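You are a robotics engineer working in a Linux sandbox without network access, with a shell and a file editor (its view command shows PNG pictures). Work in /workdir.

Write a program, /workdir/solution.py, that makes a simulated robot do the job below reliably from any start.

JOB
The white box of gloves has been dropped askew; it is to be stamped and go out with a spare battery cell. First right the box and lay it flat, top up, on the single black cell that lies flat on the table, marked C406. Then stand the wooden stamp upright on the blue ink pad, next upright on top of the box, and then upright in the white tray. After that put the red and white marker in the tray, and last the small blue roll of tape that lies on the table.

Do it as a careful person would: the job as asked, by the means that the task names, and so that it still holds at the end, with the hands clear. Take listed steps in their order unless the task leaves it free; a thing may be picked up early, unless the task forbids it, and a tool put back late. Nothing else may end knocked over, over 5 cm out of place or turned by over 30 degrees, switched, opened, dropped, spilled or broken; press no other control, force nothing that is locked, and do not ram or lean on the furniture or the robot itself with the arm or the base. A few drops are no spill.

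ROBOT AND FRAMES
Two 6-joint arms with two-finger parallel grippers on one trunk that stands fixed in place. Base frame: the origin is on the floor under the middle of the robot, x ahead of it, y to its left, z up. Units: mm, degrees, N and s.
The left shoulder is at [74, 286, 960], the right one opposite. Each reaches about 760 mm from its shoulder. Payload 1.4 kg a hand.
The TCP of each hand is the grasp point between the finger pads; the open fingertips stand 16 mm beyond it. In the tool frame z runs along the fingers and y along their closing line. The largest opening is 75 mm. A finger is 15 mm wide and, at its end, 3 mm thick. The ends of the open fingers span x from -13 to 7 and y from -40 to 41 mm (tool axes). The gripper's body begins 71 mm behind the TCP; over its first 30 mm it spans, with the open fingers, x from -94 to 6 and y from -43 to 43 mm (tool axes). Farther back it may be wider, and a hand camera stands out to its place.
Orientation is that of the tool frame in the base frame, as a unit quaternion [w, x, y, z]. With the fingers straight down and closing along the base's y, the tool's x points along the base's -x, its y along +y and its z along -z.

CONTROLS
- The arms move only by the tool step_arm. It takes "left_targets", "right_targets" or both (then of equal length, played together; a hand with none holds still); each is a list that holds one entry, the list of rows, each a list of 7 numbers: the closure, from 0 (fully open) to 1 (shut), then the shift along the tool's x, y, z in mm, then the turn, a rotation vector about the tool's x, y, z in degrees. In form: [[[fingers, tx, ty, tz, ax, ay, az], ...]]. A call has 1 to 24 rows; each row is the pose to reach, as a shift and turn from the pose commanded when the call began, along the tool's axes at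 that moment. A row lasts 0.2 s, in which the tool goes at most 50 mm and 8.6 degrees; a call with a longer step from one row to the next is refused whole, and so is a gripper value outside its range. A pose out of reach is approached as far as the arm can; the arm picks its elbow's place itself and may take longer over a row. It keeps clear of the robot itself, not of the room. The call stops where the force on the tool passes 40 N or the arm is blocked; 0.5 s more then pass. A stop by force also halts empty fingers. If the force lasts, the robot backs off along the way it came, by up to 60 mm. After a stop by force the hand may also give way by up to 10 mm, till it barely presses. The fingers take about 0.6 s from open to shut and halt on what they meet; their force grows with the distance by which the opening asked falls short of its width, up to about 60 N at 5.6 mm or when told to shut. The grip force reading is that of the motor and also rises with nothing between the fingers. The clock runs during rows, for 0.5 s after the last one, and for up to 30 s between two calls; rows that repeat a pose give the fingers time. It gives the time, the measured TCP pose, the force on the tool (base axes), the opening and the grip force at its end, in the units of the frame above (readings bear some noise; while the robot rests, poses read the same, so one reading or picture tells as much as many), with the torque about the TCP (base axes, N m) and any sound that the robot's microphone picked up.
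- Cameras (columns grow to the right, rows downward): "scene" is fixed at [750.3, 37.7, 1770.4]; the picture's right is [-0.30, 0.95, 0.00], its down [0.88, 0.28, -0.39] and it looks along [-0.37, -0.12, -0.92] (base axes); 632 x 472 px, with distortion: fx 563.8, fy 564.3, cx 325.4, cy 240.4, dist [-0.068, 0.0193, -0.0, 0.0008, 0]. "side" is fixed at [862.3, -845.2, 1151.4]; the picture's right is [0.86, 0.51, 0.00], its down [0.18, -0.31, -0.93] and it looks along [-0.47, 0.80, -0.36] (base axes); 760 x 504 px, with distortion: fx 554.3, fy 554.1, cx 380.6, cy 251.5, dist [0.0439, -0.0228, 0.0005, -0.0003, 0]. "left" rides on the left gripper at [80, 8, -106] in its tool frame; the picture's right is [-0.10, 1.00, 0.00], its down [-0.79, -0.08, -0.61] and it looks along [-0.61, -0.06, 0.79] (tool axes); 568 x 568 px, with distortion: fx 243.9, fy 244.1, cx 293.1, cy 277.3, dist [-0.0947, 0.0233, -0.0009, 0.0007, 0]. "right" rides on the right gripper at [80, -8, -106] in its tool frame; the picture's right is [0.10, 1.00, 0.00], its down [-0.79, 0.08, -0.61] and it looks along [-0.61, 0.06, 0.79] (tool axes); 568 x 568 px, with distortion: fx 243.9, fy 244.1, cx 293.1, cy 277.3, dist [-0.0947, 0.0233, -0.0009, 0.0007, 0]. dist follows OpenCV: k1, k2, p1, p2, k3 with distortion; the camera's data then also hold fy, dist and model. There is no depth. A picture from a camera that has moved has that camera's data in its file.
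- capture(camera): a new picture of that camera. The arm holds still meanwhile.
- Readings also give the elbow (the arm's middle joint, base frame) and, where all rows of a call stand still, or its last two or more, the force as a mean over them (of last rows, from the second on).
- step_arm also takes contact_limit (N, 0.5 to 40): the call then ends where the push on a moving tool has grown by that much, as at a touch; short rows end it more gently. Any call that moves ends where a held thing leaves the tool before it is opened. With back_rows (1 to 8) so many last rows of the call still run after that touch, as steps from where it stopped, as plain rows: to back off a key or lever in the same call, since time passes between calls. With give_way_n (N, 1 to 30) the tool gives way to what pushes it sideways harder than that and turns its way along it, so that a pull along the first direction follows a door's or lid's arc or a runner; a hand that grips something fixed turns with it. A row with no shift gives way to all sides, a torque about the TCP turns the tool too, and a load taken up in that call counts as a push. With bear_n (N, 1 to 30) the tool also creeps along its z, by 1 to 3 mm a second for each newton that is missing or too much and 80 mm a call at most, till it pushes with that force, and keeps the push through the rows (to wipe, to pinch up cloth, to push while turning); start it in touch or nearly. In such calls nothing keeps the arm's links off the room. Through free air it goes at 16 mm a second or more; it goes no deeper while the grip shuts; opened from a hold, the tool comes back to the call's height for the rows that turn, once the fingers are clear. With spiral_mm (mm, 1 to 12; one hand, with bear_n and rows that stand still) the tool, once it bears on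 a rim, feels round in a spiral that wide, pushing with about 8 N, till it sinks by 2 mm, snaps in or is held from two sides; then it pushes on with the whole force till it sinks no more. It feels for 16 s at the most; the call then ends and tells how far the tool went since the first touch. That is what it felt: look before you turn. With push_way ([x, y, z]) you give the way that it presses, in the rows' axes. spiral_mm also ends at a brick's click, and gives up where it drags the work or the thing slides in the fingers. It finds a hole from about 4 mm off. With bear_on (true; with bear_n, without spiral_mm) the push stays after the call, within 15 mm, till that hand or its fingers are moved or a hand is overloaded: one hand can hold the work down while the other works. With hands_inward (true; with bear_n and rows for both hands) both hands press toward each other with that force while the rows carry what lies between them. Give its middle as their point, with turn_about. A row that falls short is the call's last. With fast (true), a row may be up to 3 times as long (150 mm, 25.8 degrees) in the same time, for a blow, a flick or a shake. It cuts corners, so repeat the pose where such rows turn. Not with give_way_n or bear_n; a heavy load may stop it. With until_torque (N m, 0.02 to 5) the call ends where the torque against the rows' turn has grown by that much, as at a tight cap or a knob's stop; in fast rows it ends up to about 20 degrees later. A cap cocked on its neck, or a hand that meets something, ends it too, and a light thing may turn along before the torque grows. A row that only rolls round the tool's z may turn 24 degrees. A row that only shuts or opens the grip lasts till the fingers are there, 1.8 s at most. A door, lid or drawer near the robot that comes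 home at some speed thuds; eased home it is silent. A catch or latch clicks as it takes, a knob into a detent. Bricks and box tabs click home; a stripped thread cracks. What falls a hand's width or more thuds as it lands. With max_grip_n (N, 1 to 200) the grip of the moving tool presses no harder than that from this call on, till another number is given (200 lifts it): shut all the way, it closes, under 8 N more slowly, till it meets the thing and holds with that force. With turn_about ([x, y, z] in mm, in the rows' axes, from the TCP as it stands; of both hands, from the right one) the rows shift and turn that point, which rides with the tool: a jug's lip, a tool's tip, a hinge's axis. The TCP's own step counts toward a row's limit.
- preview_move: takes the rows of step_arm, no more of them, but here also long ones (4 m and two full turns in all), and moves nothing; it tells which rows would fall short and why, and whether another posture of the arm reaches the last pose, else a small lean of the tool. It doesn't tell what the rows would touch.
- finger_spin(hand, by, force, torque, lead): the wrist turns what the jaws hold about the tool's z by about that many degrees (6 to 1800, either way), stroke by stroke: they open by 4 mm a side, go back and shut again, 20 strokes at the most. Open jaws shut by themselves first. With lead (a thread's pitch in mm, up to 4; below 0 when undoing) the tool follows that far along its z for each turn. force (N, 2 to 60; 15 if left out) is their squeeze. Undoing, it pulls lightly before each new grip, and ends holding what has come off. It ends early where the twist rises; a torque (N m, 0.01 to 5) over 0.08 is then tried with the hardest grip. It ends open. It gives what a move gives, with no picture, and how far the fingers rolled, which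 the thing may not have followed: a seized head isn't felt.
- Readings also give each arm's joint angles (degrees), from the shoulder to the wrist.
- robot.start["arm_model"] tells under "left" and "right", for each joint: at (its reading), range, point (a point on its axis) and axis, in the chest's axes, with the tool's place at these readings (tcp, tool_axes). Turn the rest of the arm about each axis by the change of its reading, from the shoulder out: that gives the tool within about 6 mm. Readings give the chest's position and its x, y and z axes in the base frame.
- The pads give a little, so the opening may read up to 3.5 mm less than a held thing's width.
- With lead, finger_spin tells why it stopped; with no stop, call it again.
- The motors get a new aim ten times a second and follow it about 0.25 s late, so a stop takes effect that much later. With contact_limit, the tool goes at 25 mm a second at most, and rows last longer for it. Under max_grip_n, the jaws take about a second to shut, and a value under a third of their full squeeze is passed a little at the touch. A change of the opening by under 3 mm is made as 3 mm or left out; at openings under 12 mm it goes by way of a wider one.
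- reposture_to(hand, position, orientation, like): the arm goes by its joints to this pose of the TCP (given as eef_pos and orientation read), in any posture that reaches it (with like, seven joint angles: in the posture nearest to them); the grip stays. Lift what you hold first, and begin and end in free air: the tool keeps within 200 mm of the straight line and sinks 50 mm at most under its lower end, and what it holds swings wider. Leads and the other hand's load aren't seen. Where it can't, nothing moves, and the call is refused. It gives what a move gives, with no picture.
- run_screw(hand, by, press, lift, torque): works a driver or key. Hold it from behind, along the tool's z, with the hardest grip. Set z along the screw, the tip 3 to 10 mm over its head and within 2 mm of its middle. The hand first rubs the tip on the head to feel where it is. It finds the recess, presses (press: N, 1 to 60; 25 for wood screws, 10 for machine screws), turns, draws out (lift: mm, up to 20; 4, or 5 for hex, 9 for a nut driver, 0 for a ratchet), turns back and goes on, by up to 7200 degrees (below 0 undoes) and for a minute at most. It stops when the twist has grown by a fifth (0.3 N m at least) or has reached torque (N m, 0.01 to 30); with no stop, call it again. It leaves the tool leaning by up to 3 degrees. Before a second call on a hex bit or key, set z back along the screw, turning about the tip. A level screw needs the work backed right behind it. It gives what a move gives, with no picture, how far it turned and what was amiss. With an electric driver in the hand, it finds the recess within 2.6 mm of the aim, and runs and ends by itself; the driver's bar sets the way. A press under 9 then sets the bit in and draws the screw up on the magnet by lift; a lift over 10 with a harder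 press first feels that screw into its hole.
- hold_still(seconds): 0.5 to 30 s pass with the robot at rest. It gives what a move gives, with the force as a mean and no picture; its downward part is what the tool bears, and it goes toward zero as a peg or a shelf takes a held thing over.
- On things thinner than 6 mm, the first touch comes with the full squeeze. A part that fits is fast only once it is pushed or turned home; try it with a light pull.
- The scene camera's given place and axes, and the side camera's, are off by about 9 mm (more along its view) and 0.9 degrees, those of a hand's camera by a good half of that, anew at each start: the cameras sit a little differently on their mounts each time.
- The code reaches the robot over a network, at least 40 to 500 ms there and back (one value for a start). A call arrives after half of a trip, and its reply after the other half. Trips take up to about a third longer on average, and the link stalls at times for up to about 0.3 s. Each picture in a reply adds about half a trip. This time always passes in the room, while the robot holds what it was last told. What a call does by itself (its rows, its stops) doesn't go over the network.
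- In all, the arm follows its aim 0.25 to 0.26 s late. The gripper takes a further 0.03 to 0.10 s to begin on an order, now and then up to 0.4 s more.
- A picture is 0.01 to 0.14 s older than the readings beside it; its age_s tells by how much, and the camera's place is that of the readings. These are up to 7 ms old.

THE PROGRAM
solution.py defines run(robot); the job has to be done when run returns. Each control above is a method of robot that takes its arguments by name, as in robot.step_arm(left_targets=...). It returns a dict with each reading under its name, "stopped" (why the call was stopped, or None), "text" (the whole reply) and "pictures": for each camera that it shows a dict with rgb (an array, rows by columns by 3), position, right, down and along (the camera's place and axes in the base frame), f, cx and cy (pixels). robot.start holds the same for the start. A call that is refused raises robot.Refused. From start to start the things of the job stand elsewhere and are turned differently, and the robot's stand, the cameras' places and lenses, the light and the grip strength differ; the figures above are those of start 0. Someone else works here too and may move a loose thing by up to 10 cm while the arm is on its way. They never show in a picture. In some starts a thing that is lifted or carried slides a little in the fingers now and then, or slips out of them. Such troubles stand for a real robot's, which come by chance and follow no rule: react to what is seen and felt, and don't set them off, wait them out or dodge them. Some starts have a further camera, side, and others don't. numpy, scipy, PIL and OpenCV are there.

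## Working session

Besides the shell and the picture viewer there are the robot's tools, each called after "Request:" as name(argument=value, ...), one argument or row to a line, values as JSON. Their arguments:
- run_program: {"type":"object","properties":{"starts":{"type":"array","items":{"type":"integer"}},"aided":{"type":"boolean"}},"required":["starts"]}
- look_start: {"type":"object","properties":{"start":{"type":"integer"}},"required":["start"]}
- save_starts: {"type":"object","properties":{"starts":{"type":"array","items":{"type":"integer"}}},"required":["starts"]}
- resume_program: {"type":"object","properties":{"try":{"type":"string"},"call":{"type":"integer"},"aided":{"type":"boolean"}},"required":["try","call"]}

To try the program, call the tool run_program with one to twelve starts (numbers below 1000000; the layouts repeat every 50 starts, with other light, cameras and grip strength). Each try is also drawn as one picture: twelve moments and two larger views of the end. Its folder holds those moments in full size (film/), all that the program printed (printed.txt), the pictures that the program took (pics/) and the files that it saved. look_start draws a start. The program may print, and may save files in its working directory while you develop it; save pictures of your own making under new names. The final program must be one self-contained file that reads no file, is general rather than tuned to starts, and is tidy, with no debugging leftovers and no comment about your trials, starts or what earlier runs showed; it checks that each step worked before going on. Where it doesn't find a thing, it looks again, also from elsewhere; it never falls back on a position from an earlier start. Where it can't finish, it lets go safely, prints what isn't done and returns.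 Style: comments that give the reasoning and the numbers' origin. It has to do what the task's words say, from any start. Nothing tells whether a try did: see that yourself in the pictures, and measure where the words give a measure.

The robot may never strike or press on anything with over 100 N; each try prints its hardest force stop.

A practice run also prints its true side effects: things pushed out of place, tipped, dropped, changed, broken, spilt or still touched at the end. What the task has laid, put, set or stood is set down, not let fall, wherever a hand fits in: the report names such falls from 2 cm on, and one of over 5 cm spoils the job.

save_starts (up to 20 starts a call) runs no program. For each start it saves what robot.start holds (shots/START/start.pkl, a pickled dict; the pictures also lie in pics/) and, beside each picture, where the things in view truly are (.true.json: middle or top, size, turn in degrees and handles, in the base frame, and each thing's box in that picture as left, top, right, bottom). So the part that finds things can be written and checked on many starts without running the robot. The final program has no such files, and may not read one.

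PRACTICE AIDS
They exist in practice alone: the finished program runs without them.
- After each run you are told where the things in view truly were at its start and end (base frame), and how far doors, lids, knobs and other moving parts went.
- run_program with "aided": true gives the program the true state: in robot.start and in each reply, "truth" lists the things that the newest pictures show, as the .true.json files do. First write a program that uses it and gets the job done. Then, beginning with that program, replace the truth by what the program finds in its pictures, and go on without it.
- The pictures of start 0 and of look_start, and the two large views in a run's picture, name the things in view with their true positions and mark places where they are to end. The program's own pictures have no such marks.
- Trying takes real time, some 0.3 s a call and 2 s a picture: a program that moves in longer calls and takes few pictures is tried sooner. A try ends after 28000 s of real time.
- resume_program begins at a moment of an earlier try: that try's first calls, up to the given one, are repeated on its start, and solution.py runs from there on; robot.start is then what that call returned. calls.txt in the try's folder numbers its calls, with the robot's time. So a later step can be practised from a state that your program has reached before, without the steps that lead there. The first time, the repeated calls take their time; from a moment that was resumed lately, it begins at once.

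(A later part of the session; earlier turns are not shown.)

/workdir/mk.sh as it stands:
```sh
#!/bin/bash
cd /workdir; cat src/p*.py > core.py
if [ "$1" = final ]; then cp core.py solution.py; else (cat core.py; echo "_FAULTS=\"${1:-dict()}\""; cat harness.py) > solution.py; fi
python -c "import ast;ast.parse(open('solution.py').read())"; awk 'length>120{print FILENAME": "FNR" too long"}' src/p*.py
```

```bash
cd /workdir && cat src/p3_plan.py
```

```text
# ---------------------------------------------------------------- keeping clear

# The robot's shelf, its mast and the feet of its arms, as the fixed cameras show them.
TRUNK = [Solid(cuboid((-60, 180), (-400, 400), (853, 893))), Solid(cuboid((-45, 45), (-45, 45), (893, 1600)))]
TRUNK += [Solid(lathe([(-67, 45), (45, 45)], 8) + arm_base(side)) for side in (-1, 1)]
FINGERTIP = np.array([6.5, 0, 16.5])
TOO_RISKY = 4       # about 2 mm of overlap at the fingertips, to which the soft arm gives way


class Room:
    """What one arm has to keep clear of, as the world is known now; the other arm is parked aside."""

    def __init__(self, world, hand, handled=None, carried=False):
        self.world, self.hand, self.side = world, hand, SIDE[hand]
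        solids = {name: SHAPES[name].solids for name in world.lying() if not (carried and name == handled)}
        # The stamp topples and the marker rolls at a touch, and the cell would hold up the finger under the box.
        margins = {'stamp': 10, 'marker': 4, 'cell': 2, handled: 0}
        if handled == 'box':
            # That finger's root passes 11 mm above the table: it would settle on a low thing and drag it along.
            margins.update(pad=5, tape=5)
            if 'tray' in solids:        # its thin walls could pass unnoticed between the points of level fingers
                solids['tray'] = [Solid(SHAPES['tray'].corners)]
        self.obstacles = [(world.pose(name), solids[name], margins.get(name, 0)) for name in solids]
        self.obstacles += [(np.eye(4), [solid], 0) for solid in TRUNK]
        if 'console' in world.anchor:
            self.obstacles += [(world.pose('console'), [solid], 0) for solid in FIXTURE]

    def risk(self, points, radii, error):
        """For each set of balls: every obstacle adds 1 if they touch it, and e times less for each
        `error` of room that is left."""
        sets, spots = points.shape[:-1], np.ascontiguousarray(points.reshape(-1, 3).T, 'f4')
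        radii, error = (np.broadcast_to(np.float32(a), sets).ravel() for a in (radii, error))
        worst = [((spots[2] - TABLE_Z - radii) / error).reshape(sets).min(-1)]
        for T, solids, margin in self.obstacles:
            corners, into = np.vstack([solid.corners for solid in solids]).astype('f4'), inverse(T).astype('f4')
            local = into[:3, :3] @ spots + into[:3, 3:]
            # The gap to a box around all its solids is good enough for what is far from it.
            gap = np.maximum(corners.min(0)[:, None] - local, local - corners.max(0)[:, None]).max(0)
            close = np.flatnonzero(gap < radii + margin + 6 * error)
            gap[close] = np.min([(solid.planes[:, :3] @ local[:, close] + solid.planes[:, 3:]).max(0)
                                 for solid in solids], 0)
            worst.append(((gap - radii - margin) / error).reshape(sets).min(-1))
        return np.exp(-np.maximum(worst, -8)).sum(0)

    def arm_risk(self, q, opening, load=np.empty((0, 3)), slack=0):
        """The risk at joint readings q, with a load given by points in the tool's frame."""
        q = q + self.world.part((self.hand, 'joints'), None)
        T = forward(self.side, q)[0]
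        finger = FINGER_POINTS + opening / 2 * Y
        points = np.vstack([finger, finger * [1, -1, 1], load])
        centres, radii = arm_balls(self.side, q)
        centres, radii = centres[..., :-3, :], np.r_[np.zeros(len(points)), radii[:-3]]    # not those at the shoulder
        points = np.concatenate([carry(T, points), centres], -2)
        # After a close look the fingertips are good to 1.5 mm, and the hand's attitude to 1.2 degrees.
        away = length(points - carry(T, FINGERTIP[None]))[0]
        error = 1.5 + slack + .02 * np.minimum(away, 250)
        return self.risk(points + self.world.part((self.hand, 'base'), None), radii, error)

    def reach_cost(self, poses):
        """Joint readings for stances, and what it costs that they are near the joints' limits or near a
        pose that has gone wrong."""
        q = self.world.reading_for(self.hand, poses)
        room = joint_room(q).min(-1)
        cost = np.where(room > 1.5, 3 * np.exp(-np.maximum(room, 0) / 4), np.inf)
        for T in (T for hand, T in self.world.troubles if hand == self.hand):
            cost += 4 * np.exp(-length(carry(poses[:, 0] - T, np.array([FINGERTIP, (-94, 0, -70)]))).max(-1) / 20)
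        return q, cost

    def touch_cost(self, q, opening, slack=0):
        """For sets of joint readings: 4 for the worst risk of 1."""
        risk = self.arm_risk(q.reshape(-1, 6), opening, slack=slack).reshape(q.shape[:-1]).max(-1)
        return np.where(risk < TOO_RISKY, 4 * risk, np.inf)

    def route(self, start, goal, opening, load=np.empty((0, 3))):
        """Joint readings to pass on the way to the goal, joined by straight lines in joint space;
        None if every way tried runs into something."""
        def leg_cost(a, b):
            travel = joint_travel(self.side, a, b)
            steps = np.linspace(a, b, int(travel / 15) + 2)
            # On its way the arm strays a few millimetres more than where it is watched.
            risk = self.arm_risk(steps, opening, load, slack=2.5)
            return np.inf if risk.max() > limit else travel * (1 / 300 + risk.mean() / 4)

        limit = max(1, 1.2 * self.arm_risk(np.array([start, goal]), opening, load, slack=2.5).max())
        ups, downs = ([(above, leg_cost(q, above))
                       for above in [q] + [raised(self.side, q, height) for height in (30, 70, 130, 200)]]
                      for q in (start, goal))
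        ways = [(up + leg_cost(a, b) + down, [a, b]) for i, (a, up) in enumerate(ups)
                for j, (b, down) in enumerate(downs) if up + down < np.inf and (abs(i - j) < 2 or i * j == 0)]
        if not any(cost < np.inf for cost, _ in ways) and not len(load):
            middle = np.array([0., 10, 85, 75, 90, 0])      # high and close to the robot, fingers down
            ways = [(up + leg_cost(a, middle) + leg_cost(middle, b) + down, [a, middle, b])
                    for a, up in ups for b, down in downs if up + down < np.inf]
        cost, stops = min(ways, key=lambda way: way[0], default=(np.inf, None))
        if cost == np.inf:
            return None
        return [q for q in stops if q is not start and q is not goal] + [goal]


def joint_travel(side, a, b):
    """About how far the hand goes between two sets of joint angles; a degree of turn counts as 4 mm."""
    T = forward(side, np.linspace(a, b, 7))[0]
    cosine = (np.einsum('nij,nij->n', T[1:, :3, :3], T[:-1, :3, :3]) - 1) / 2
    return 6 * max(length(np.diff(T[:, :3, 3], axis=0)).max(), 4 * np.degrees(np.arccos(min(cosine.min(), 1))))


# ---------------------------------------------------------------- grasps and set-downs

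HOVER = 55 * Z      # high enough for the open fingers to pass over what they are to take


class Grasps:
    """Ways to take a thing, as arrays with one entry for each.

    hold: the tool's pose in the thing's frame.
    way_out: the shift in the thing's frame that frees the fingers; None if they leave upward.
    """

    def __init__(self, hold, cost, width, opening, way_out=None):
        self.hold, self.cost, self.width, self.opening, self.way_out = hold, cost, width, opening, way_out

    def stand_off(self, T, index):
        """The shift that frees the fingers from the thing at T."""
        if self.way_out is None:
            return HOVER + 0 * T[..., :3, 3]
        return (T[..., :3, :3] @ self.way_out[index][..., None])[..., 0]


def _from_above(middle, headings, tilts, contacts, width, opening):
    """Grasps with a level closing line, about which the fingers lean; leaning is what lengthens the reach.
    contacts: where the thing's middle may lie between the pads, the better place first."""
    a, tilt, k = grid(headings, tilts, range(len(contacts))).T
    hold = shift(middle) @ turn(Z, a) @ turn(Y, 90 - tilt) @ AHEAD @ shift(-np.array(contacts)[k.astype(int)])
    return Grasps(hold, (tilt / 65) ** 2 + 2 * k, width, opening)


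def _pinches():
    """Only the box's 66 mm of height fit between the fingers, so it is pinched by top and bottom,
    with level fingers, somewhere along an edge that stands free."""
    holds, ways, pitches = [], [], []
    for facing, half_length, half_width in ((0, 107, 61), (90, 61, 107), (180, 107, 61), (270, 61, 107)):
        across = half_width - np.r_[8, 14, 20, 28:half_width:16]
        u, depth, skew, roll, pitch = grid(np.r_[across, -across], (17, 21, 26, 34), range(-60, 61, 10), (-90, 90),
                                           (0, 3, 6)).T
        tip = turn(Z, facing) @ shift(np.c_[depth - half_length, u, 0 * u + 33]) @ turn(Z, skew)
        # Pitching down a little keeps the wrist off the table; the pads' friction holds the box at that angle.
        holds.append(tip @ shift(-10 * X) @ turn(Y, pitch) @ shift(10 * X) @ turn(X, roll) @ AHEAD @ shift(-FINGERTIP))
        ways.append(-(depth[:, None] + 19) * turn(Z, facing)[:3, 0])
        pitches.append(pitch)
    hold, way_out, pitch = (np.concatenate(a) for a in (holds, ways, pitches))
    # The box's 4 N pry the jaws apart the harder, the shorter the pads' hold is along the lever.
    pad = grid(np.arange(-34, 8, 3), [0], np.arange(-26, 17, 3))
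    pad = carry(hold, pad[pad[:, 0] > np.interp(-pad[:, 2], -FINGER[:, 0], FINGER[:, 1])])[..., :2]
    inside = (abs(pad) < (105, 59)).all(-1)
    middle = (pad * inside[..., None]).sum(1) / np.maximum(inside.sum(1), 1)[:, None]
    along = np.einsum('npk,nk->np', pad - middle[:, None], unit(middle))
    extent = np.sqrt(12 * (along ** 2 * inside).sum(1) / np.maximum(inside.sum(1), 1))
    prying = 4 * length(middle) / np.maximum(extent, 1)
    freed = ~(abs(pad + way_out[:, None, :2]) < (120, 74)).all(-1).any(-1)      # by 13 mm
    keep = freed & (prying < 36)        # the grip has about 60 N
    return Grasps(hold[keep], ((prying / 24) ** 3 + (pitch / 8) ** 2)[keep], 66, 75, way_out[keep])


# The marker, the tape and a fallen stamp are so low that only the fingers' tips get below their middle.
GRASPS = {'box': _pinches(),
          'stamp': _from_above(62 * Z, range(0, 360, 15), (-55, -48, -20, 0, 15, 30, 40, 50, 60, 68, 75),
                               [(-3, 0, -2), (1, 0, 7)], 31, 56),
          'marker': _from_above(9 * Z, (0, 180), range(-40, 61, 5), [(3.5, 0, 10)], 17, 42),
          'tape': _from_above(10.5 * Z, range(0, 360, 10), (0, 10, 20, 30, 38, 46, 54), [(3, 0, 10)], 62, 75)}


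# Where things go in the tray, in the order in which they come: spots as (to the left, away from the robot),
# and the room wanted around them.  The marker lies aslant, so that the left arm can lean along it.
BERTHS = {'stamp': ([(-62, -28)], 0), 'marker': (np.linspace((35, -50), (-50, 50), 9), 18), 'tape': ([(52, 22)], 40)}


def set_downs(world, name, goal):
    """Poses in which the thing may end, in the goal's frame, and what each costs."""
    if goal == 'cell':
        # The box's middle stays at least 28 mm inside the cell's edges.
        spots = grid(range(-36, 37, 6), range(-30, 31, 6), range(0, 360, 10))
        x, y, a = spots[length(spots[:, :2]) < 39].T
        cost = (x ** 2 + y ** 2) / 18 ** 2 + np.sqrt(abs(np.sin(np.radians(a))))     # squarely on it is tidiest
    elif goal == 'pad':
        # Turned by 20 degrees, the stamp's 62 x 32 mm still fit on the 96 x 58 mm of ink.
        x, y, a = grid((-10, 0, 10), [0], (-20, -10, 0, 10, 20, 160, 170, 180, 190, 200)).T
        cost = (x / 20) ** 2 + (np.sin(np.radians(a)) / .5) ** 2
    elif goal == 'box':
        x, y, a = grid(range(-45, 46, 15), range(-24, 25, 12), range(0, 360, 15)).T
        cost = (x / 40) ** 2 + (y / 25) ** 2
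    elif name == 'box':
        # Back on the tray, it lies safely if the rim under it reaches 20 mm past its middle on every side.
        spots = grid(range(-60, 61, 12), range(-60, 61, 12), range(0, 360, 10))
        rim = carry(inverse(shift(spots * [1, 1, 0]) @ turn(Z, spots[:, 2])), surface('tray'))[..., :2]
        rim *= (abs(rim) < (102, 56)).all(-1, keepdims=True)
        x, y, a = spots[(rim @ turn(Z, range(0, 360, 20))[:, :2, 0].T).max(1).min(1) > 20].T
        cost = (x ** 2 + y ** 2) / 40 ** 2
    elif goal == 'free spot':
        x, y, a = grid((-15, 0, 15), (-15, 0, 15), range(0, 360, 15)).T
        cost = (x ** 2 + y ** 2) / 20 ** 2
    else:
        x, y, a = grid(range(-72, 73, 8), range(-48, 49, 8), range(0, 360, 15)).T
        T = world.pose('tray')
        berths = {key: np.array(spots) * np.sign([T[1, 0], T[0, 1]]) for key, (spots, _) in BERTHS.items()}
        cost = (length(np.c_[x, y] - berths[name].mean(0)) / 30) ** 2
        points = carry(shift(np.c_[x, y, 0 * x]) @ turn(Z, a), surface(name))[..., :2]
        for later in list(BERTHS)[list(BERTHS).index(name) + 1:]:
            gap = length(points[:, :, None] - berths[later]).min((1, 2)) - BERTHS[later][1]
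            cost += 3 * np.exp(-np.maximum(gap, -6) / 6)
        keep = (cost < 14) & (abs(points) < (91, 66)).all((1, 2))
        x, y, a, cost = x[keep], y[keep], a[keep], cost[keep]
    return shift(np.c_[x, y, 0 * x + rest_height(name, goal)]) @ turn(Z, a), cost


def surface(name):
    """Some 80 points that stand for a thing while it is carried."""
    edges = SHAPES[name].edges
    return edges[::len(edges) // 80 + 1, :3]


def stance(T, stand_off):
    """The poses that the tool passes around a grasp or a set-down at T."""
    return np.stack([T, shift(stand_off / 2) @ T, shift(stand_off) @ T, shift(HOVER) @ T], -3)


def strain_cost(side, q, hold):
    """The box's weight keeps the TCP under its aim.  Friction adds some 12 mm to that, and an arm that
    rests 80 mm off its aim counts as blocked.  That aim, too, should lie within the joints' limits."""
    aim = q - bending(side, q, hold)
    sunk = length((forward(side, aim)[0] - forward(side, q)[0])[..., :3, 3])
    return np.exp((sunk - 60) / 5) + np.maximum(-joint_room(aim), 0) / 2


def best_pairs(world, hand, name, goal, index, hold, cost):
    """Pairs these grasps (by their index in GRASPS, hold and cost) with set-downs.  Gives the best few as
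    (cost, position in index, set-down in the goal's frame)."""
    grasps, room = GRASPS[name], Room(world, hand, name, carried=True)
    local, end_cost = set_downs(world, name, goal)
    ends = world.pose(goal) @ local
    # The thing's lowest 9 mm are left out, as it is meant to touch its support.
    body = np.maximum(surface(name), [-np.inf, -np.inf, 9])
    end_cost = end_cost + 5 * np.minimum(room.risk(carry(ends, body), 0, 2.5), 8)
    total = (cost[:, None] + end_cost).ravel()
    starts = world.reading_for(hand, world.pose(name) @ hold)
    order, found = np.argsort(total), []
    for batch in np.array_split(order, len(order) // 4000 + 1):
        # What follows only adds to the costs, so it ends once no pair can beat the best.
        bound = min([pair[0] for pair in found], default=np.inf)
        if total[batch[0]] > bound:
            break
        g, e = np.divmod(batch, len(ends))
        q, extra = room.reach_cost(stance(ends[e] @ hold[g], grasps.stand_off(ends[e], index[g])))
        so_far = total[batch] + extra + (abs(q[:, 0] - starts[g]).max(-1) / (70 if name == 'box' else 200)) ** 2
        if name == 'box':
            so_far += strain_cost(SIDE[hand], q[:, -1], hold[g])
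        keep = np.argsort(so_far)[:min(500, (so_far < bound).sum())]
        if len(keep):
            # Under the box the hand comes down up to 4 mm beside its aim.
            costs = so_far[keep] + room.touch_cost(q[keep], grasps.opening, slack=1.5 * (name == 'box'))
            found += [(c, g[k], local[e[k]]) for c, k in zip(costs, keep) if c < np.inf]
    return sorted(found, key=lambda pair: pair[0])[:40]


def best_landing(world, hand, name, goal, index, hold):
    """The best set-down for a thing that is held like this, or None.  If it has slid or drooped in the fingers,
    the hand may not fit in with the thing level; it then lands on one edge."""
    if name == 'box':       # it droops about the pads, and its support presses it level again
        droop = between(hold, GRASPS[name].hold[index]) * [0, 0, 0, 1, 1, 0]
        angles = np.linspace(0, length(droop), 3)
        tipped = nudge(hold, angles[:, None] * unit(droop)) @ inverse(hold)
    else:       # it pivots about the closing line, and rights itself when it is let go
        angles, corners = np.arange(-20, 21, 5), SHAPES[name].corners
        tipped = turn(hold[:3, 1], angles)
        tipped[:, 2, 3] = corners[:, 2].min() - carry(tipped, corners)[..., 2].min(1)
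    pairs = best_pairs(world, hand, name, goal, np.full(len(angles), index), tipped @ hold, (angles / 2.5) ** 2)
    return next((end @ tipped[k] for _, k, end in pairs), None)


def pick_costs(world, hand, name, index):
    """What it costs to take the thing, as it lies now, with each of these grasps."""
    grasps, room, T = GRASPS[name], Room(world, hand, name), world.pose(name)
    poses = stance(T @ grasps.hold[index], grasps.stand_off(T, index))
    q, cost = room.reach_cost(poses)
    keep = np.flatnonzero(cost < np.inf)
    for batch in np.array_split(keep, len(keep) // 500 + 1) if len(keep) else ():
        cost[batch] += room.touch_cost(q[batch, :3], grasps.opening)
        if name == 'box':
            cost[batch] += strain_cost(SIDE[hand], q[batch, -1], grasps.hold[index[batch]])
    return cost + grasps.cost[index]


def plan(world, name, goal):
    """The best way to bring the thing to its goal, as (cost, hand, index of the grasp, set-down), or None."""
    grasps, options = GRASPS[name], []
    for hand in SIDE:
        cost = pick_costs(world, hand, name, np.arange(len(grasps.cost)))
        index = np.argsort(cost)[:min(200, (cost < np.inf).sum())]
        if len(index):
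            options += [(c, hand, index[k], end)
                        for c, k, end in best_pairs(world, hand, name, goal, index, grasps.hold[index], cost[index])]
    for option in sorted(options, key=lambda option: option[0])[:12]:
        _, hand, k, end = option
        start, stop = (world.reading_for(hand, shift(HOVER) @ T @ grasps.hold[k])
                       for T in (world.pose(name), world.pose(goal) @ end))
        load = carry(inverse(grasps.hold[k]), surface(name))
        if Room(world, hand, name, carried=True).route(start, stop, grasps.width, load):
            return option
    return None


def swept_by(world, option):
    """Points that the arm and the box take up in this way of moving the box."""
    _, hand, k, end = option
    grasps, ends = GRASPS['box'], np.array([world.pose('box'), world.pose('cell') @ end])
    tools = stance(ends @ grasps.hold[k], grasps.stand_off(ends, k))
    parts = (arm_balls(SIDE[hand], world.reading_for(hand, tools))[0], carry(tools, FINGER_POINTS),
             carry(ends, surface('box')))
    return np.vstack([part.reshape(-1, 3) for part in parts])


def in_the_way(world, option):
    """The small thing that makes moving the box much riskier than it need be, and the points from
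    which to keep it; None if there is none."""
    state, present = world.saved(), [name for name in SMALL if name in world.anchor]
    world.anchor = {name: T for name, T in world.anchor.items() if name not in present}
    bare = plan(world, 'box', 'cell')
    world.restore(state)
    if bare is None or not present or option and option[0] < bare[0] + 3:
        return None
    swept = swept_by(world, bare)
    return min(present, key=lambda name: length(carry(world.pose(name), surface(name))[:, None] - swept).min()), swept


def free_spots(world, name, avoid=np.empty((0, 3))):
    """Up to four places for the thing with room around them, near the middle of where both hands reach."""
    spots = grid(range(300, 521, 10), range(-300, 301, 10), [TABLE_Z + 40])
    # Between the things that are on it, there surely is table.
    sides = ConvexHull([world.pose(other)[:2, 3] for other in world.anchor]).equations
    outside = np.maximum((spots[:, :2] @ sides[:, :2].T + sides[:, 2]).max(1), 0)
    points = np.vstack([avoid] + [carry(world.pose(other), np.vstack([SHAPES[other].corners, surface(other)]))
                                  for other in world.lying() if other != name])
    room = np.array([length(points - spot).min() for spot in spots])
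    cost = outside / 5 + np.exp((130 - room) / 25) + (length(spots[:, :2] - [400, 0]) / 200) ** 2
    cost[world.floor_under('stamp', spots[:, :2]) > TABLE_Z] = np.inf
    good = cost <= max(cost.min(), 8)       # that leaves 78 mm of room, a little over the marker's half length
    return scattered(SHAPES[name], shift(spots[good] - 40 * Z), -cost[good], 70)[:4]
```

```bash
cd /workdir && cat src/p4_act.py
```

```text
# ---------------------------------------------------------------- moving

class Hitch(Exception):
    """A step can't go on as planned; the text tells why."""


EMPTY = 5       # an opening under this means that the fingers have shut on nothing


class Arm:
    """Drives one arm.  step_arm's rows start from the pose last commanded, which is kept as `aim`."""

    def __init__(self, robot, world, hand):
        self.robot, self.world, self.hand, self.side = robot, world, hand, SIDE[hand]
        self.aim = tool_pose(hand, robot.start)
        self.closure = 0.
        # The soft joints are aimed beyond where they are to rest: by `drag` against friction, by the bending
        # that the box makes while the arm is `bearing` it, and by `sag`, which is learnt from what is left.
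        self.sag, self.empty_sag, self.drag = np.zeros((3, 6))
        self.bearing = False
        self.grasp = None       # the index of the grasp with which it holds a thing
        self.way_back = None    # while the hand is down among things: the joint readings that free it

    def send(self, poses):
        for first in range(0, len(poses), 24):
            steps = inverse(self.aim) @ poses[first:first + 24]
            turns = Rotation.from_matrix(steps[:, :3, :3]).as_rotvec(degrees=True)
            rows = np.c_[np.full(len(steps), self.closure), steps[:, :3, 3], turns]
            reply = self.robot.step_arm(**{self.hand + '_targets': [rows.tolist()]})
            self.world.read(reply)
            self.aim = poses[first + len(steps) - 1]
            if reply['stopped'] or 'out of reach' in reply['text']:
                self.aim_anew(reply)
                raise Hitch(f'the {self.hand} arm fell short ({reply["stopped"] or "out of reach"})')

    def braced(self, q):
        """The aim, as joint angles, that holds the arm at the readings q."""
        return q + self.sag - (bending(self.side, q, GRASPS['box'].hold[self.grasp]) if self.bearing else 0)

    def aim_anew(self, reply):
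        """A stop makes the measured pose the commanded one.  Under the box the arm has sunk since, so
        there it takes a move to an absolute pose to know the aim again."""
        self.sag, self.drag = np.zeros((2, 6))
        self.aim = forward(self.side, self.braced(self.world.q[self.hand]))[0]
        if self.bearing:
            orientation = np.roll(Rotation.from_matrix(self.aim[:3, :3]).as_quat(), 1)
            self.world.read(self.robot.reposture_to(
                hand=self.hand, position=self.aim[:3, 3].tolist(), orientation=orientation.tolist(),
                like=list(reply[self.hand + '_joint angles'])))

    def glide(self, q, pace):
        """Goes straight through joint space to the readings q, at `pace` mm a row.  Gives the step by
        which the tool then misses them."""
        drag = FRICTION * np.clip((q - self.world.q[self.hand]) / .2, -1, 1)
        start, self.drag = joints_for(self.side, self.aim) - self.drag + drag, drag
        start, end = np.clip([start, self.braced(q) + drag], JOINT_MIN + [1, 1, 24, 1, 1, 1], JOINT_MAX - 1)
        # The true arm falls behind its readings if a nearly straight elbow moves over 3 degrees a row.
        rows = int(max(joint_travel(self.side, start, end) / pace, abs(end - start)[2] / 3)) + 1
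        # The last pose is repeated, so that the arm has settled when a picture follows.
        self.send(forward(self.side, np.vstack([np.linspace(start, end, rows + 1), end]))[0])
        return between(*forward(self.side, np.array([q, self.world.q[self.hand]]))[0])

    def learn_sag(self, q):
        """After a move to q through free air.  Of the first 0.4 degrees missed, some are only the joints' jerks."""
        miss = q - self.world.q[self.hand]
        self.sag = np.clip(self.sag + miss - .5 * np.clip(miss, -.4, .4), -2.5, 2.5)

    def bring(self, T, within=2., pace=12, tries=3):
        """Brings the tool truly to the nearby pose T, through free air, correcting by the readings."""
        for _ in range(tries):
            q = self.world.reading_for(self.hand, T, here=True)
            miss = self.glide(q, pace)
            self.learn_sag(q)
            if length(miss[:3]) < within and length(miss[3:]) < within:
                break
        if length(miss[:3]) > 20:
            raise Hitch(f'something holds the {self.hand} arm back')

    def relax(self):
        """Aims the arm where it is, so that it neither presses nor springs when the fingers move."""
        self.glide(self.world.q[self.hand], 6)

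    def touch_down(self, T):
        """Lowers the tool past T, where its load should touch, till the readings show that it is held up.
        In free air they keep within 3 mm; 7 mm of overtravel make about 3 N."""
        for depth in np.arange(7, max(T[2, 3] - TABLE_Z, 8), 6):
            if self.glide(self.world.reading_for(self.hand, shift(-depth * Z) @ T, here=True), 4)[2] > 4:
                break
        self.relax()

    def set_fingers(self, opening):
        self.closure = 1 - opening / 75
        self.send(np.array([self.aim] * 2))

    def back_out(self):
        q, self.way_back = self.way_back, None
        if q is not None:
            self.glide(q, 8)
            self.learn_sag(q)


# ---------------------------------------------------------------- the job

STEPS = [('box', 'cell'), ('stamp', 'pad'), ('stamp', 'box'), ('stamp', 'tray'), ('marker', 'tray'), ('tape', 'tray')]
PARKED = np.array([-60., 20, 80, 80, 90, 0])      # high and out to the arm's own side, fingers down
# Joint readings from which a hand's camera overlooks the table.  They differ in every wrist joint,
# which tells these joints' errors apart.
LOOKOUTS = np.array([[5., 8, 85, 70, 90, 0], [25, 25, 78, 55, 72, -20], [35, 22, 80, 58, 112, 25]])


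class Job:
    def __init__(self, robot):
        self.robot, self.world = robot, World(robot.start)
        self.arms = {hand: Arm(robot, self.world, hand) for hand in SIDE}
        self.rounds = 0         # how often the hands have looked around
        self.unsure = True      # whether the table has to be surveyed before anything else is done
        self.dropped = set()    # things that have not been set down since they slipped out
        self.attempt = None     # (hand, tool pose) of the grasp or set-down that is under way

    # -- looking and getting about

    def look(self, camera, seek=()):
        picture = Picture(camera, self.robot.capture(camera=camera)['pictures'][camera])
        return self.world.observe(picture, seek)

    def load(self, hand):
        """The thing in the hand, or None."""
        return next((name for name, holder in self.world.holder.items() if holder == hand), None)

    def travel(self, hand, q, name=None):
        """Takes the hand, with what it holds, to the joint readings q by a free way."""
        world, arm, load = self.world, self.arms[hand], self.load(hand)
        arm.back_out()
        points = carry(inverse(world.tool(hand)) @ world.pose(load), surface(load)) if load else np.empty((0, 3))
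        stops = Room(world, hand, name).route(world.q[hand], q, world.opening[hand], points)
        if stops is None:
            raise Hitch(f'there is no free way for the {hand} arm')
        for stop in stops:
            arm.glide(stop, 15 if load == 'box' else 28)
        arm.learn_sag(q)

    def park(self, hands=SIDE):
        for hand in hands:
            if not self.load(hand) and abs(self.world.q[hand] - PARKED).max() > 8:
                self.travel(hand, PARKED)

    def look_around(self):
        """Looks over the table with each free hand's camera, which also shows the errors of the arm's
        readings.  From the second time on it looks from other places."""
        for hand in SIDE if not any(self.world.holder.values()) else ():
            for q in LOOKOUTS + min(self.rounds, 1) * self.world.random.uniform(-1, 1, (3, 6)) * [15, 5, 0, 15, 15, 20]:
                self.travel(hand, q)
                self.look(hand, self.world.doubted())
            self.park()
        self.rounds += 1

    def survey(self, needed):
        """Takes stock at the start and after a hitch: what the hands still hold and where the things are."""
        world = self.world
        world.read(self.robot.hold_still(seconds=.6))       # fingers that have lost something shut in this time
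        for hand, arm in self.arms.items():
            name = self.load(hand)
            if name and world.opening[hand] < EMPTY:
                T = world.pose(name)
                world.put(name, settled(T, world.floor_under(name, T[None, :2, 3])[0]))
                world.trust[name], arm.way_back = 0, raised(arm.side, world.q[hand], 40)
                self.dropped.add(name)
            arm.bearing, arm.sag = self.load(hand) == 'box', np.zeros(6)
            arm.back_out()
        self.park()
        self.look('scene', world.doubted())
        if not self.rounds or world.doubted(needed):
            self.look_around()
            if world.doubted():
                self.look('scene', world.doubted())
        for name in world.doubted(needed, .45):
            self.put_aside()        # that clears the view and frees the hands for looking around
            raise Hitch(f'the {name} is nowhere to be seen')
        self.unsure = False

    # -- taking and putting

    def confirm(self, hand, name):
        if self.look(hand).get(name, 0) < .4:
            self.world.trust[name] = 0
            raise Hitch(f'the {name} is not where it was')

    def take(self, hand, name, index):
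        world, arm, grasps = self.world, self.arms[hand], GRASPS[name]

        def pose(share):
            """The tool's pose at this share of the way out from the grasp."""
            T = world.pose(name)
            return shift(share * grasps.stand_off(T, index)) @ T @ grasps.hold[index]

        def check():
            self.confirm(hand, name)
            strayed = length((pose(0) - planned)[:3, 3])
            if strayed > 25 or pick_costs(world, hand, name, np.array([index]))[0] > cost + 3:
                raise Hitch(f'things have shifted around the {name}')

        cost, planned = pick_costs(world, hand, name, np.array([index]))[0], pose(0)
        self.park([other for other in SIDE if other != hand])
        self.attempt = hand, planned
        self.travel(hand, raised(arm.side, world.reading_for(hand, pose(1)), 50), name)
        arm.set_fingers(grasps.opening)
        check()
        for share in (1, .75, .35) if name == 'box' else (.8, .35):
            arm.bring(pose(share))
            arm.way_back = world.reading_for(hand, pose(1), here=True)
            aside = (inverse(pose(share)) @ world.tool(hand))[1, 3]
            if share < 1 and abs(aside) > (grasps.opening - grasps.width) / 2:
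                raise Hitch(f'the hand is held off its way, so that a finger would strike the {name}')
            check()
        arm.empty_sag = arm.sag
        for _ in range(3):
            aimed = pose(0)
            arm.bring(aimed, pace=6, tries=2)
            arm.sag = arm.empty_sag         # what was missed here may be due to a touch
            arm.relax()
            self.look(hand)
            if length((pose(0) - aimed)[:3, 3]) > 10:       # from this close, its place is known to 3 mm
                raise Hitch(f'the fingers push the {name} away')
            # Shutting the fingers centres the thing between them and squares it; the rest of the miss stays.
            T = world.pose(name)
            miss = between(inverse(grasps.hold[index]), inverse(world.tool(hand)) @ T) * [1, 0, 1, 0, 1, 0]
            if length((inverse(pose(0)) @ world.tool(hand))[[0, 2], 3]) < 4.5:
                break
        else:
            raise Hitch(f'the fingers do not get around the {name}')
        arm.set_fingers(0)
        if not -4.5 < world.opening[hand] - grasps.width < 3:     # the pads give by up to 3.5 mm
            arm.set_fingers(grasps.opening)
            world.trust[name] = 0
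            raise Hitch(f'the fingers missed the {name}')
        world.put(name, world.tool(hand) @ nudge(inverse(grasps.hold[index]), miss), GRIPPED, hand)
        arm.grasp, arm.way_back, arm.bearing = index, None, name == 'box'
        self.dropped.discard(name)
        if name == 'box':
            world.loosen((hand, 'posture'), LOADED_ERROR)
            world.loosen('tray', [3, 3, 0, 0, 0, 2])       # it may be dragged along a little
        arm.bring(shift(HOVER) @ T @ grasps.hold[index], 6, pace=8)
        self.attempt = None

    def in_hand(self, hand, name):
        """Looks at the thing in the hand, where it may have slid, and gives the tool's pose in its frame."""
        if self.world.opening[hand] < EMPTY:
            raise Hitch(f'the {name} has slipped out')
        self.look(hand)
        return inverse(self.world.pose(name)) @ self.world.tool(hand)

    def put(self, hand, name, goal):
        """Sets the held thing down on its goal.  False if that can't be done with the hold that it has."""
        world, arm = self.world, self.arms[hand]

        def pose(height):
            return shift(height * Z) @ world.pose(goal) @ end @ hold

        start = world.q[hand]
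        for approach in range(4):
            hold = self.in_hand(hand, name)
            end = best_landing(world, hand, name, goal, arm.grasp, hold)
            if end is None:
                return False
            if abs(between(world.tool(hand), pose(55))).max() < 15:
                break
            self.travel(hand, world.reading_for(hand, pose(55), here=name == 'box'), name)
            # Someone may have moved the goal meanwhile.  If the load hides it, the hand goes back to clear the view.
            unseen = all(self.look(camera).get(goal, 0) < .7 for camera in ('scene', hand))
            if unseen and approach == 0 and goal != 'free spot':
                self.travel(hand, start, name)
                self.look('scene')
        if goal != 'free spot' and world.doubted([goal], .45):
            raise Hitch(f'the {goal} is not where it was')
        self.attempt, arm.way_back = (hand, pose(0)), world.reading_for(hand, pose(55), here=True)
        for height, within in (45, 5), (22, 3):
            arm.bring(pose(height), within, pace=8)
            seen = self.in_hand(hand, name)
            if name == 'box':       # low down, the tray's wall may hide too much of a small thing
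                hold = seen
        arm.bring(pose(10), pace=8, tries=2)
        if name == 'box':
            # Aimed as if it were empty, the arm sinks under the box till the cell bears it.
            arm.bearing, arm.sag = False, arm.empty_sag
            world.fade((hand, 'posture'), POSTURE_ERROR)
            arm.glide(world.reading_for(hand, pose(-3)), 4)
            arm.relax()
        else:
            arm.touch_down(pose(0))
        self.in_hand(hand, name)
        # A good landing is within 4 mm of the expected height, but the joints may jerk the hand up as they relax.
        above = between(pose(0), world.tool(hand))[2]
        if abs(above) > (8 if name in ('box', 'stamp') else 12):
            if above < -20:     # there is nothing under it
                world.trust[goal] = 0
            raise Hitch(f'the {name} has not come to rest on the {goal}')
        self.let_go(hand, name, world.pose(goal)[2, 3] + rest_height(name, goal))
        self.confirm(hand, name)
        return True

    def put_aside(self):
        """Sets what a hand holds on a free spot; the box on the tray, where a finger gets under it again."""
        for hand in filter(self.load, SIDE):
            name = self.load(hand)
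            for spot in free_spots(self.world, name):
                self.world.free_spot = spot
                if self.put(hand, name, 'tray' if name == 'box' else 'free spot'):
                    break
            else:
                raise Hitch(f'there is no place for the {name}')

    def let_go(self, hand, name, height):
        """Opens the fingers from a thing that rests at this height, and frees them."""
        world, arm, grasps = self.world, self.arms[hand], GRASPS[name]
        T = settled(world.pose(name), height)
        away = shift(grasps.stand_off(T, arm.grasp)) @ world.tool(hand)
        arm.way_back = world.reading_for(hand, away, here=True)
        world.put(name, T, JUST_SET_DOWN)
        arm.set_fingers(grasps.opening)
        arm.back_out()

    # -- the steps

    def advance(self, name, goal):
        """Moves the thing to its goal; or, where that can't be done at once, it or another to a free spot."""
        world = self.world
        if not world.holder[name]:
            self.put_aside()
            option = plan(world, name, goal)
            blocker = in_the_way(world, option) if name == 'box' else None
            if blocker or option is None and name != 'box':
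                name, goal = blocker[0] if blocker else name, 'free spot'
                for spot in free_spots(world, *blocker or [name]):
                    world.free_spot = spot
                    option = plan(world, name, goal)
                    if option:
                        break
            if option is None:
                world.trust[name] = 0       # it may have been mistaken for something else
                self.look_around()
                raise Hitch(f'no grasp of the {name} leads to the {goal}')
            self.take(option[1], name, option[2])
        if not self.put(world.holder[name], name, goal):
            self.put_aside()
            raise Hitch(f'the {name} could not be set on the {goal} as it was held')

    def carry_out(self, name, goal):
        """Brings the thing to its goal; True once it is seen there."""
        needed = [name, goal] + ['tray'] * (name == 'box')      # the fingers have to pass close by the tray
        for _ in range(9):
            try:
                self.attempt = None
                if self.unsure or self.world.doubted(needed, .45):
                    self.survey(needed)
                # What has fallen into place is still taken up and set down, if it can be.
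                if self.world.is_on(name, goal) and (name not in self.dropped or not plan(self.world, name, goal)):
                    return True
                self.advance(name, goal)
            except (Hitch, self.robot.Refused) as hitch:
                print(f'Trying again: {hitch}.')
                self.unsure = True
                if self.attempt:
                    self.world.troubles.append(self.attempt)
        return not self.unsure and self.world.is_on(name, goal)

    def withdraw(self):
        """Puts aside what a hand still holds, and parks the arms.  If that fails twice, the thing is
        lowered where it is, and let go once something bears it."""
        for attempt in range(5):
            try:
                if attempt < 2:
                    self.put_aside()
                for hand in filter(self.load, SIDE):
                    name, arm = self.load(hand), self.arms[hand]
                    arm.bearing = False
                    arm.touch_down(self.world.tool(hand))
                    if self.world.pose(name)[2, 3] < TABLE_Z - 20:
                        raise Hitch(f'there is no table under the {name}')
                    self.let_go(hand, name, self.world.pose(name)[2, 3])
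                self.park()
                return
            except (Hitch, self.robot.Refused) as hitch:
                print(f'While withdrawing: {hitch}.')


def settled(T, height):
    """The pose in which a thing comes to stand if it is let go at T, nearly upright, on a level surface."""
    return shift(np.r_[T[:2, 3], height]) @ turn(Z, heading(T))


def run(robot):
    job = Job(robot)
    # After the steps, the table is surveyed again, and each thing's last step is repeated if it no longer holds.
    last_steps = list(dict(STEPS).items())
    for done, step in enumerate(STEPS + last_steps):
        job.unsure |= done == len(STEPS)
        # The box has to lie on the cell before any later step begins.
        if not (job.carry_out(*STEPS[0]) and job.carry_out(*step)):
            for name, goal in STEPS[done:] or [step]:
                print(f'Not done: the {name} on the {goal}.')
            break
    job.withdraw()
```

```bash
cd /workdir && ./mk.sh final && cp solution.py final_candidate_2.py && wc -l solution.py && grep -n -i -E "open\(|pickle|truth|trial|start [0-9]|debug|TODO" solution.py; ls runs | sed 's/.*start//' | sort -n | uniq | tr '\n' ' '; python -m pyflakes solution.py 2>&1 | head
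```

```text
1640 solution.py
593:        trials = self.x + np.vstack([0 * self.x, .01 * np.eye(len(self.x))])
594:        into_camera = inverse(self.camera(picture, trials))
597:            T = into_camera @ self.pose(name, trials)
614:            trials = self.random.multivariate_normal(mean, spread, 700)
615:            moved = np.moveaxis(J @ ways @ trials.T, 2, 0)
620:            best = trials[np.argsort(.002 * (trials ** 2).sum(1) - score)[:30]]
746:            trials = nudge(poses[:, None], self.random.normal(size=(len(poses), 30, 6)) * spread)
747:            trials[:, 0] = poses
748:            scores = self.likeness(picture, shape.edges[::3], trials.reshape(-1, 4, 4), np.clip(step * scale, 1.5, 9),
750:            poses, scores = trials[np.arange(len(poses)), scores.argmax(1)], scores.max(1)
0 1 2 3 4 5 6 7 8 9 10 11 12 13 14 15 16 17 18 19 20 21 22 23 24 25 26 27 28 29 30 31 32 33 34 35 36 37 38 39 40 41 42 43 44 45 46 47 48 49 55 74 77 80 84 105 124 150 151 152 153 205 224 227 230 311 412 513 1058 1201 1203 1209 1212 1215 1224 2000 2004 2022 2026 2030 2032 2034 2038 2041 2064 3000 3005 3012 3022 3034 3041 3042 3314 4001 4002 4003 4006 4007 4008 4009 4010 4011 4013 4014 4015 4016 4017 4018 4019 4020 4021 4023 4024 4025 4027 4128 5117 7008 8821 9003 9152 15025 20016 31400 34020 45665 48203 57029 72851 77719 88807 91022 123456 250059 300026 501018 640023 660404 860031 999910 
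python3.13: No module named pyflakes
```

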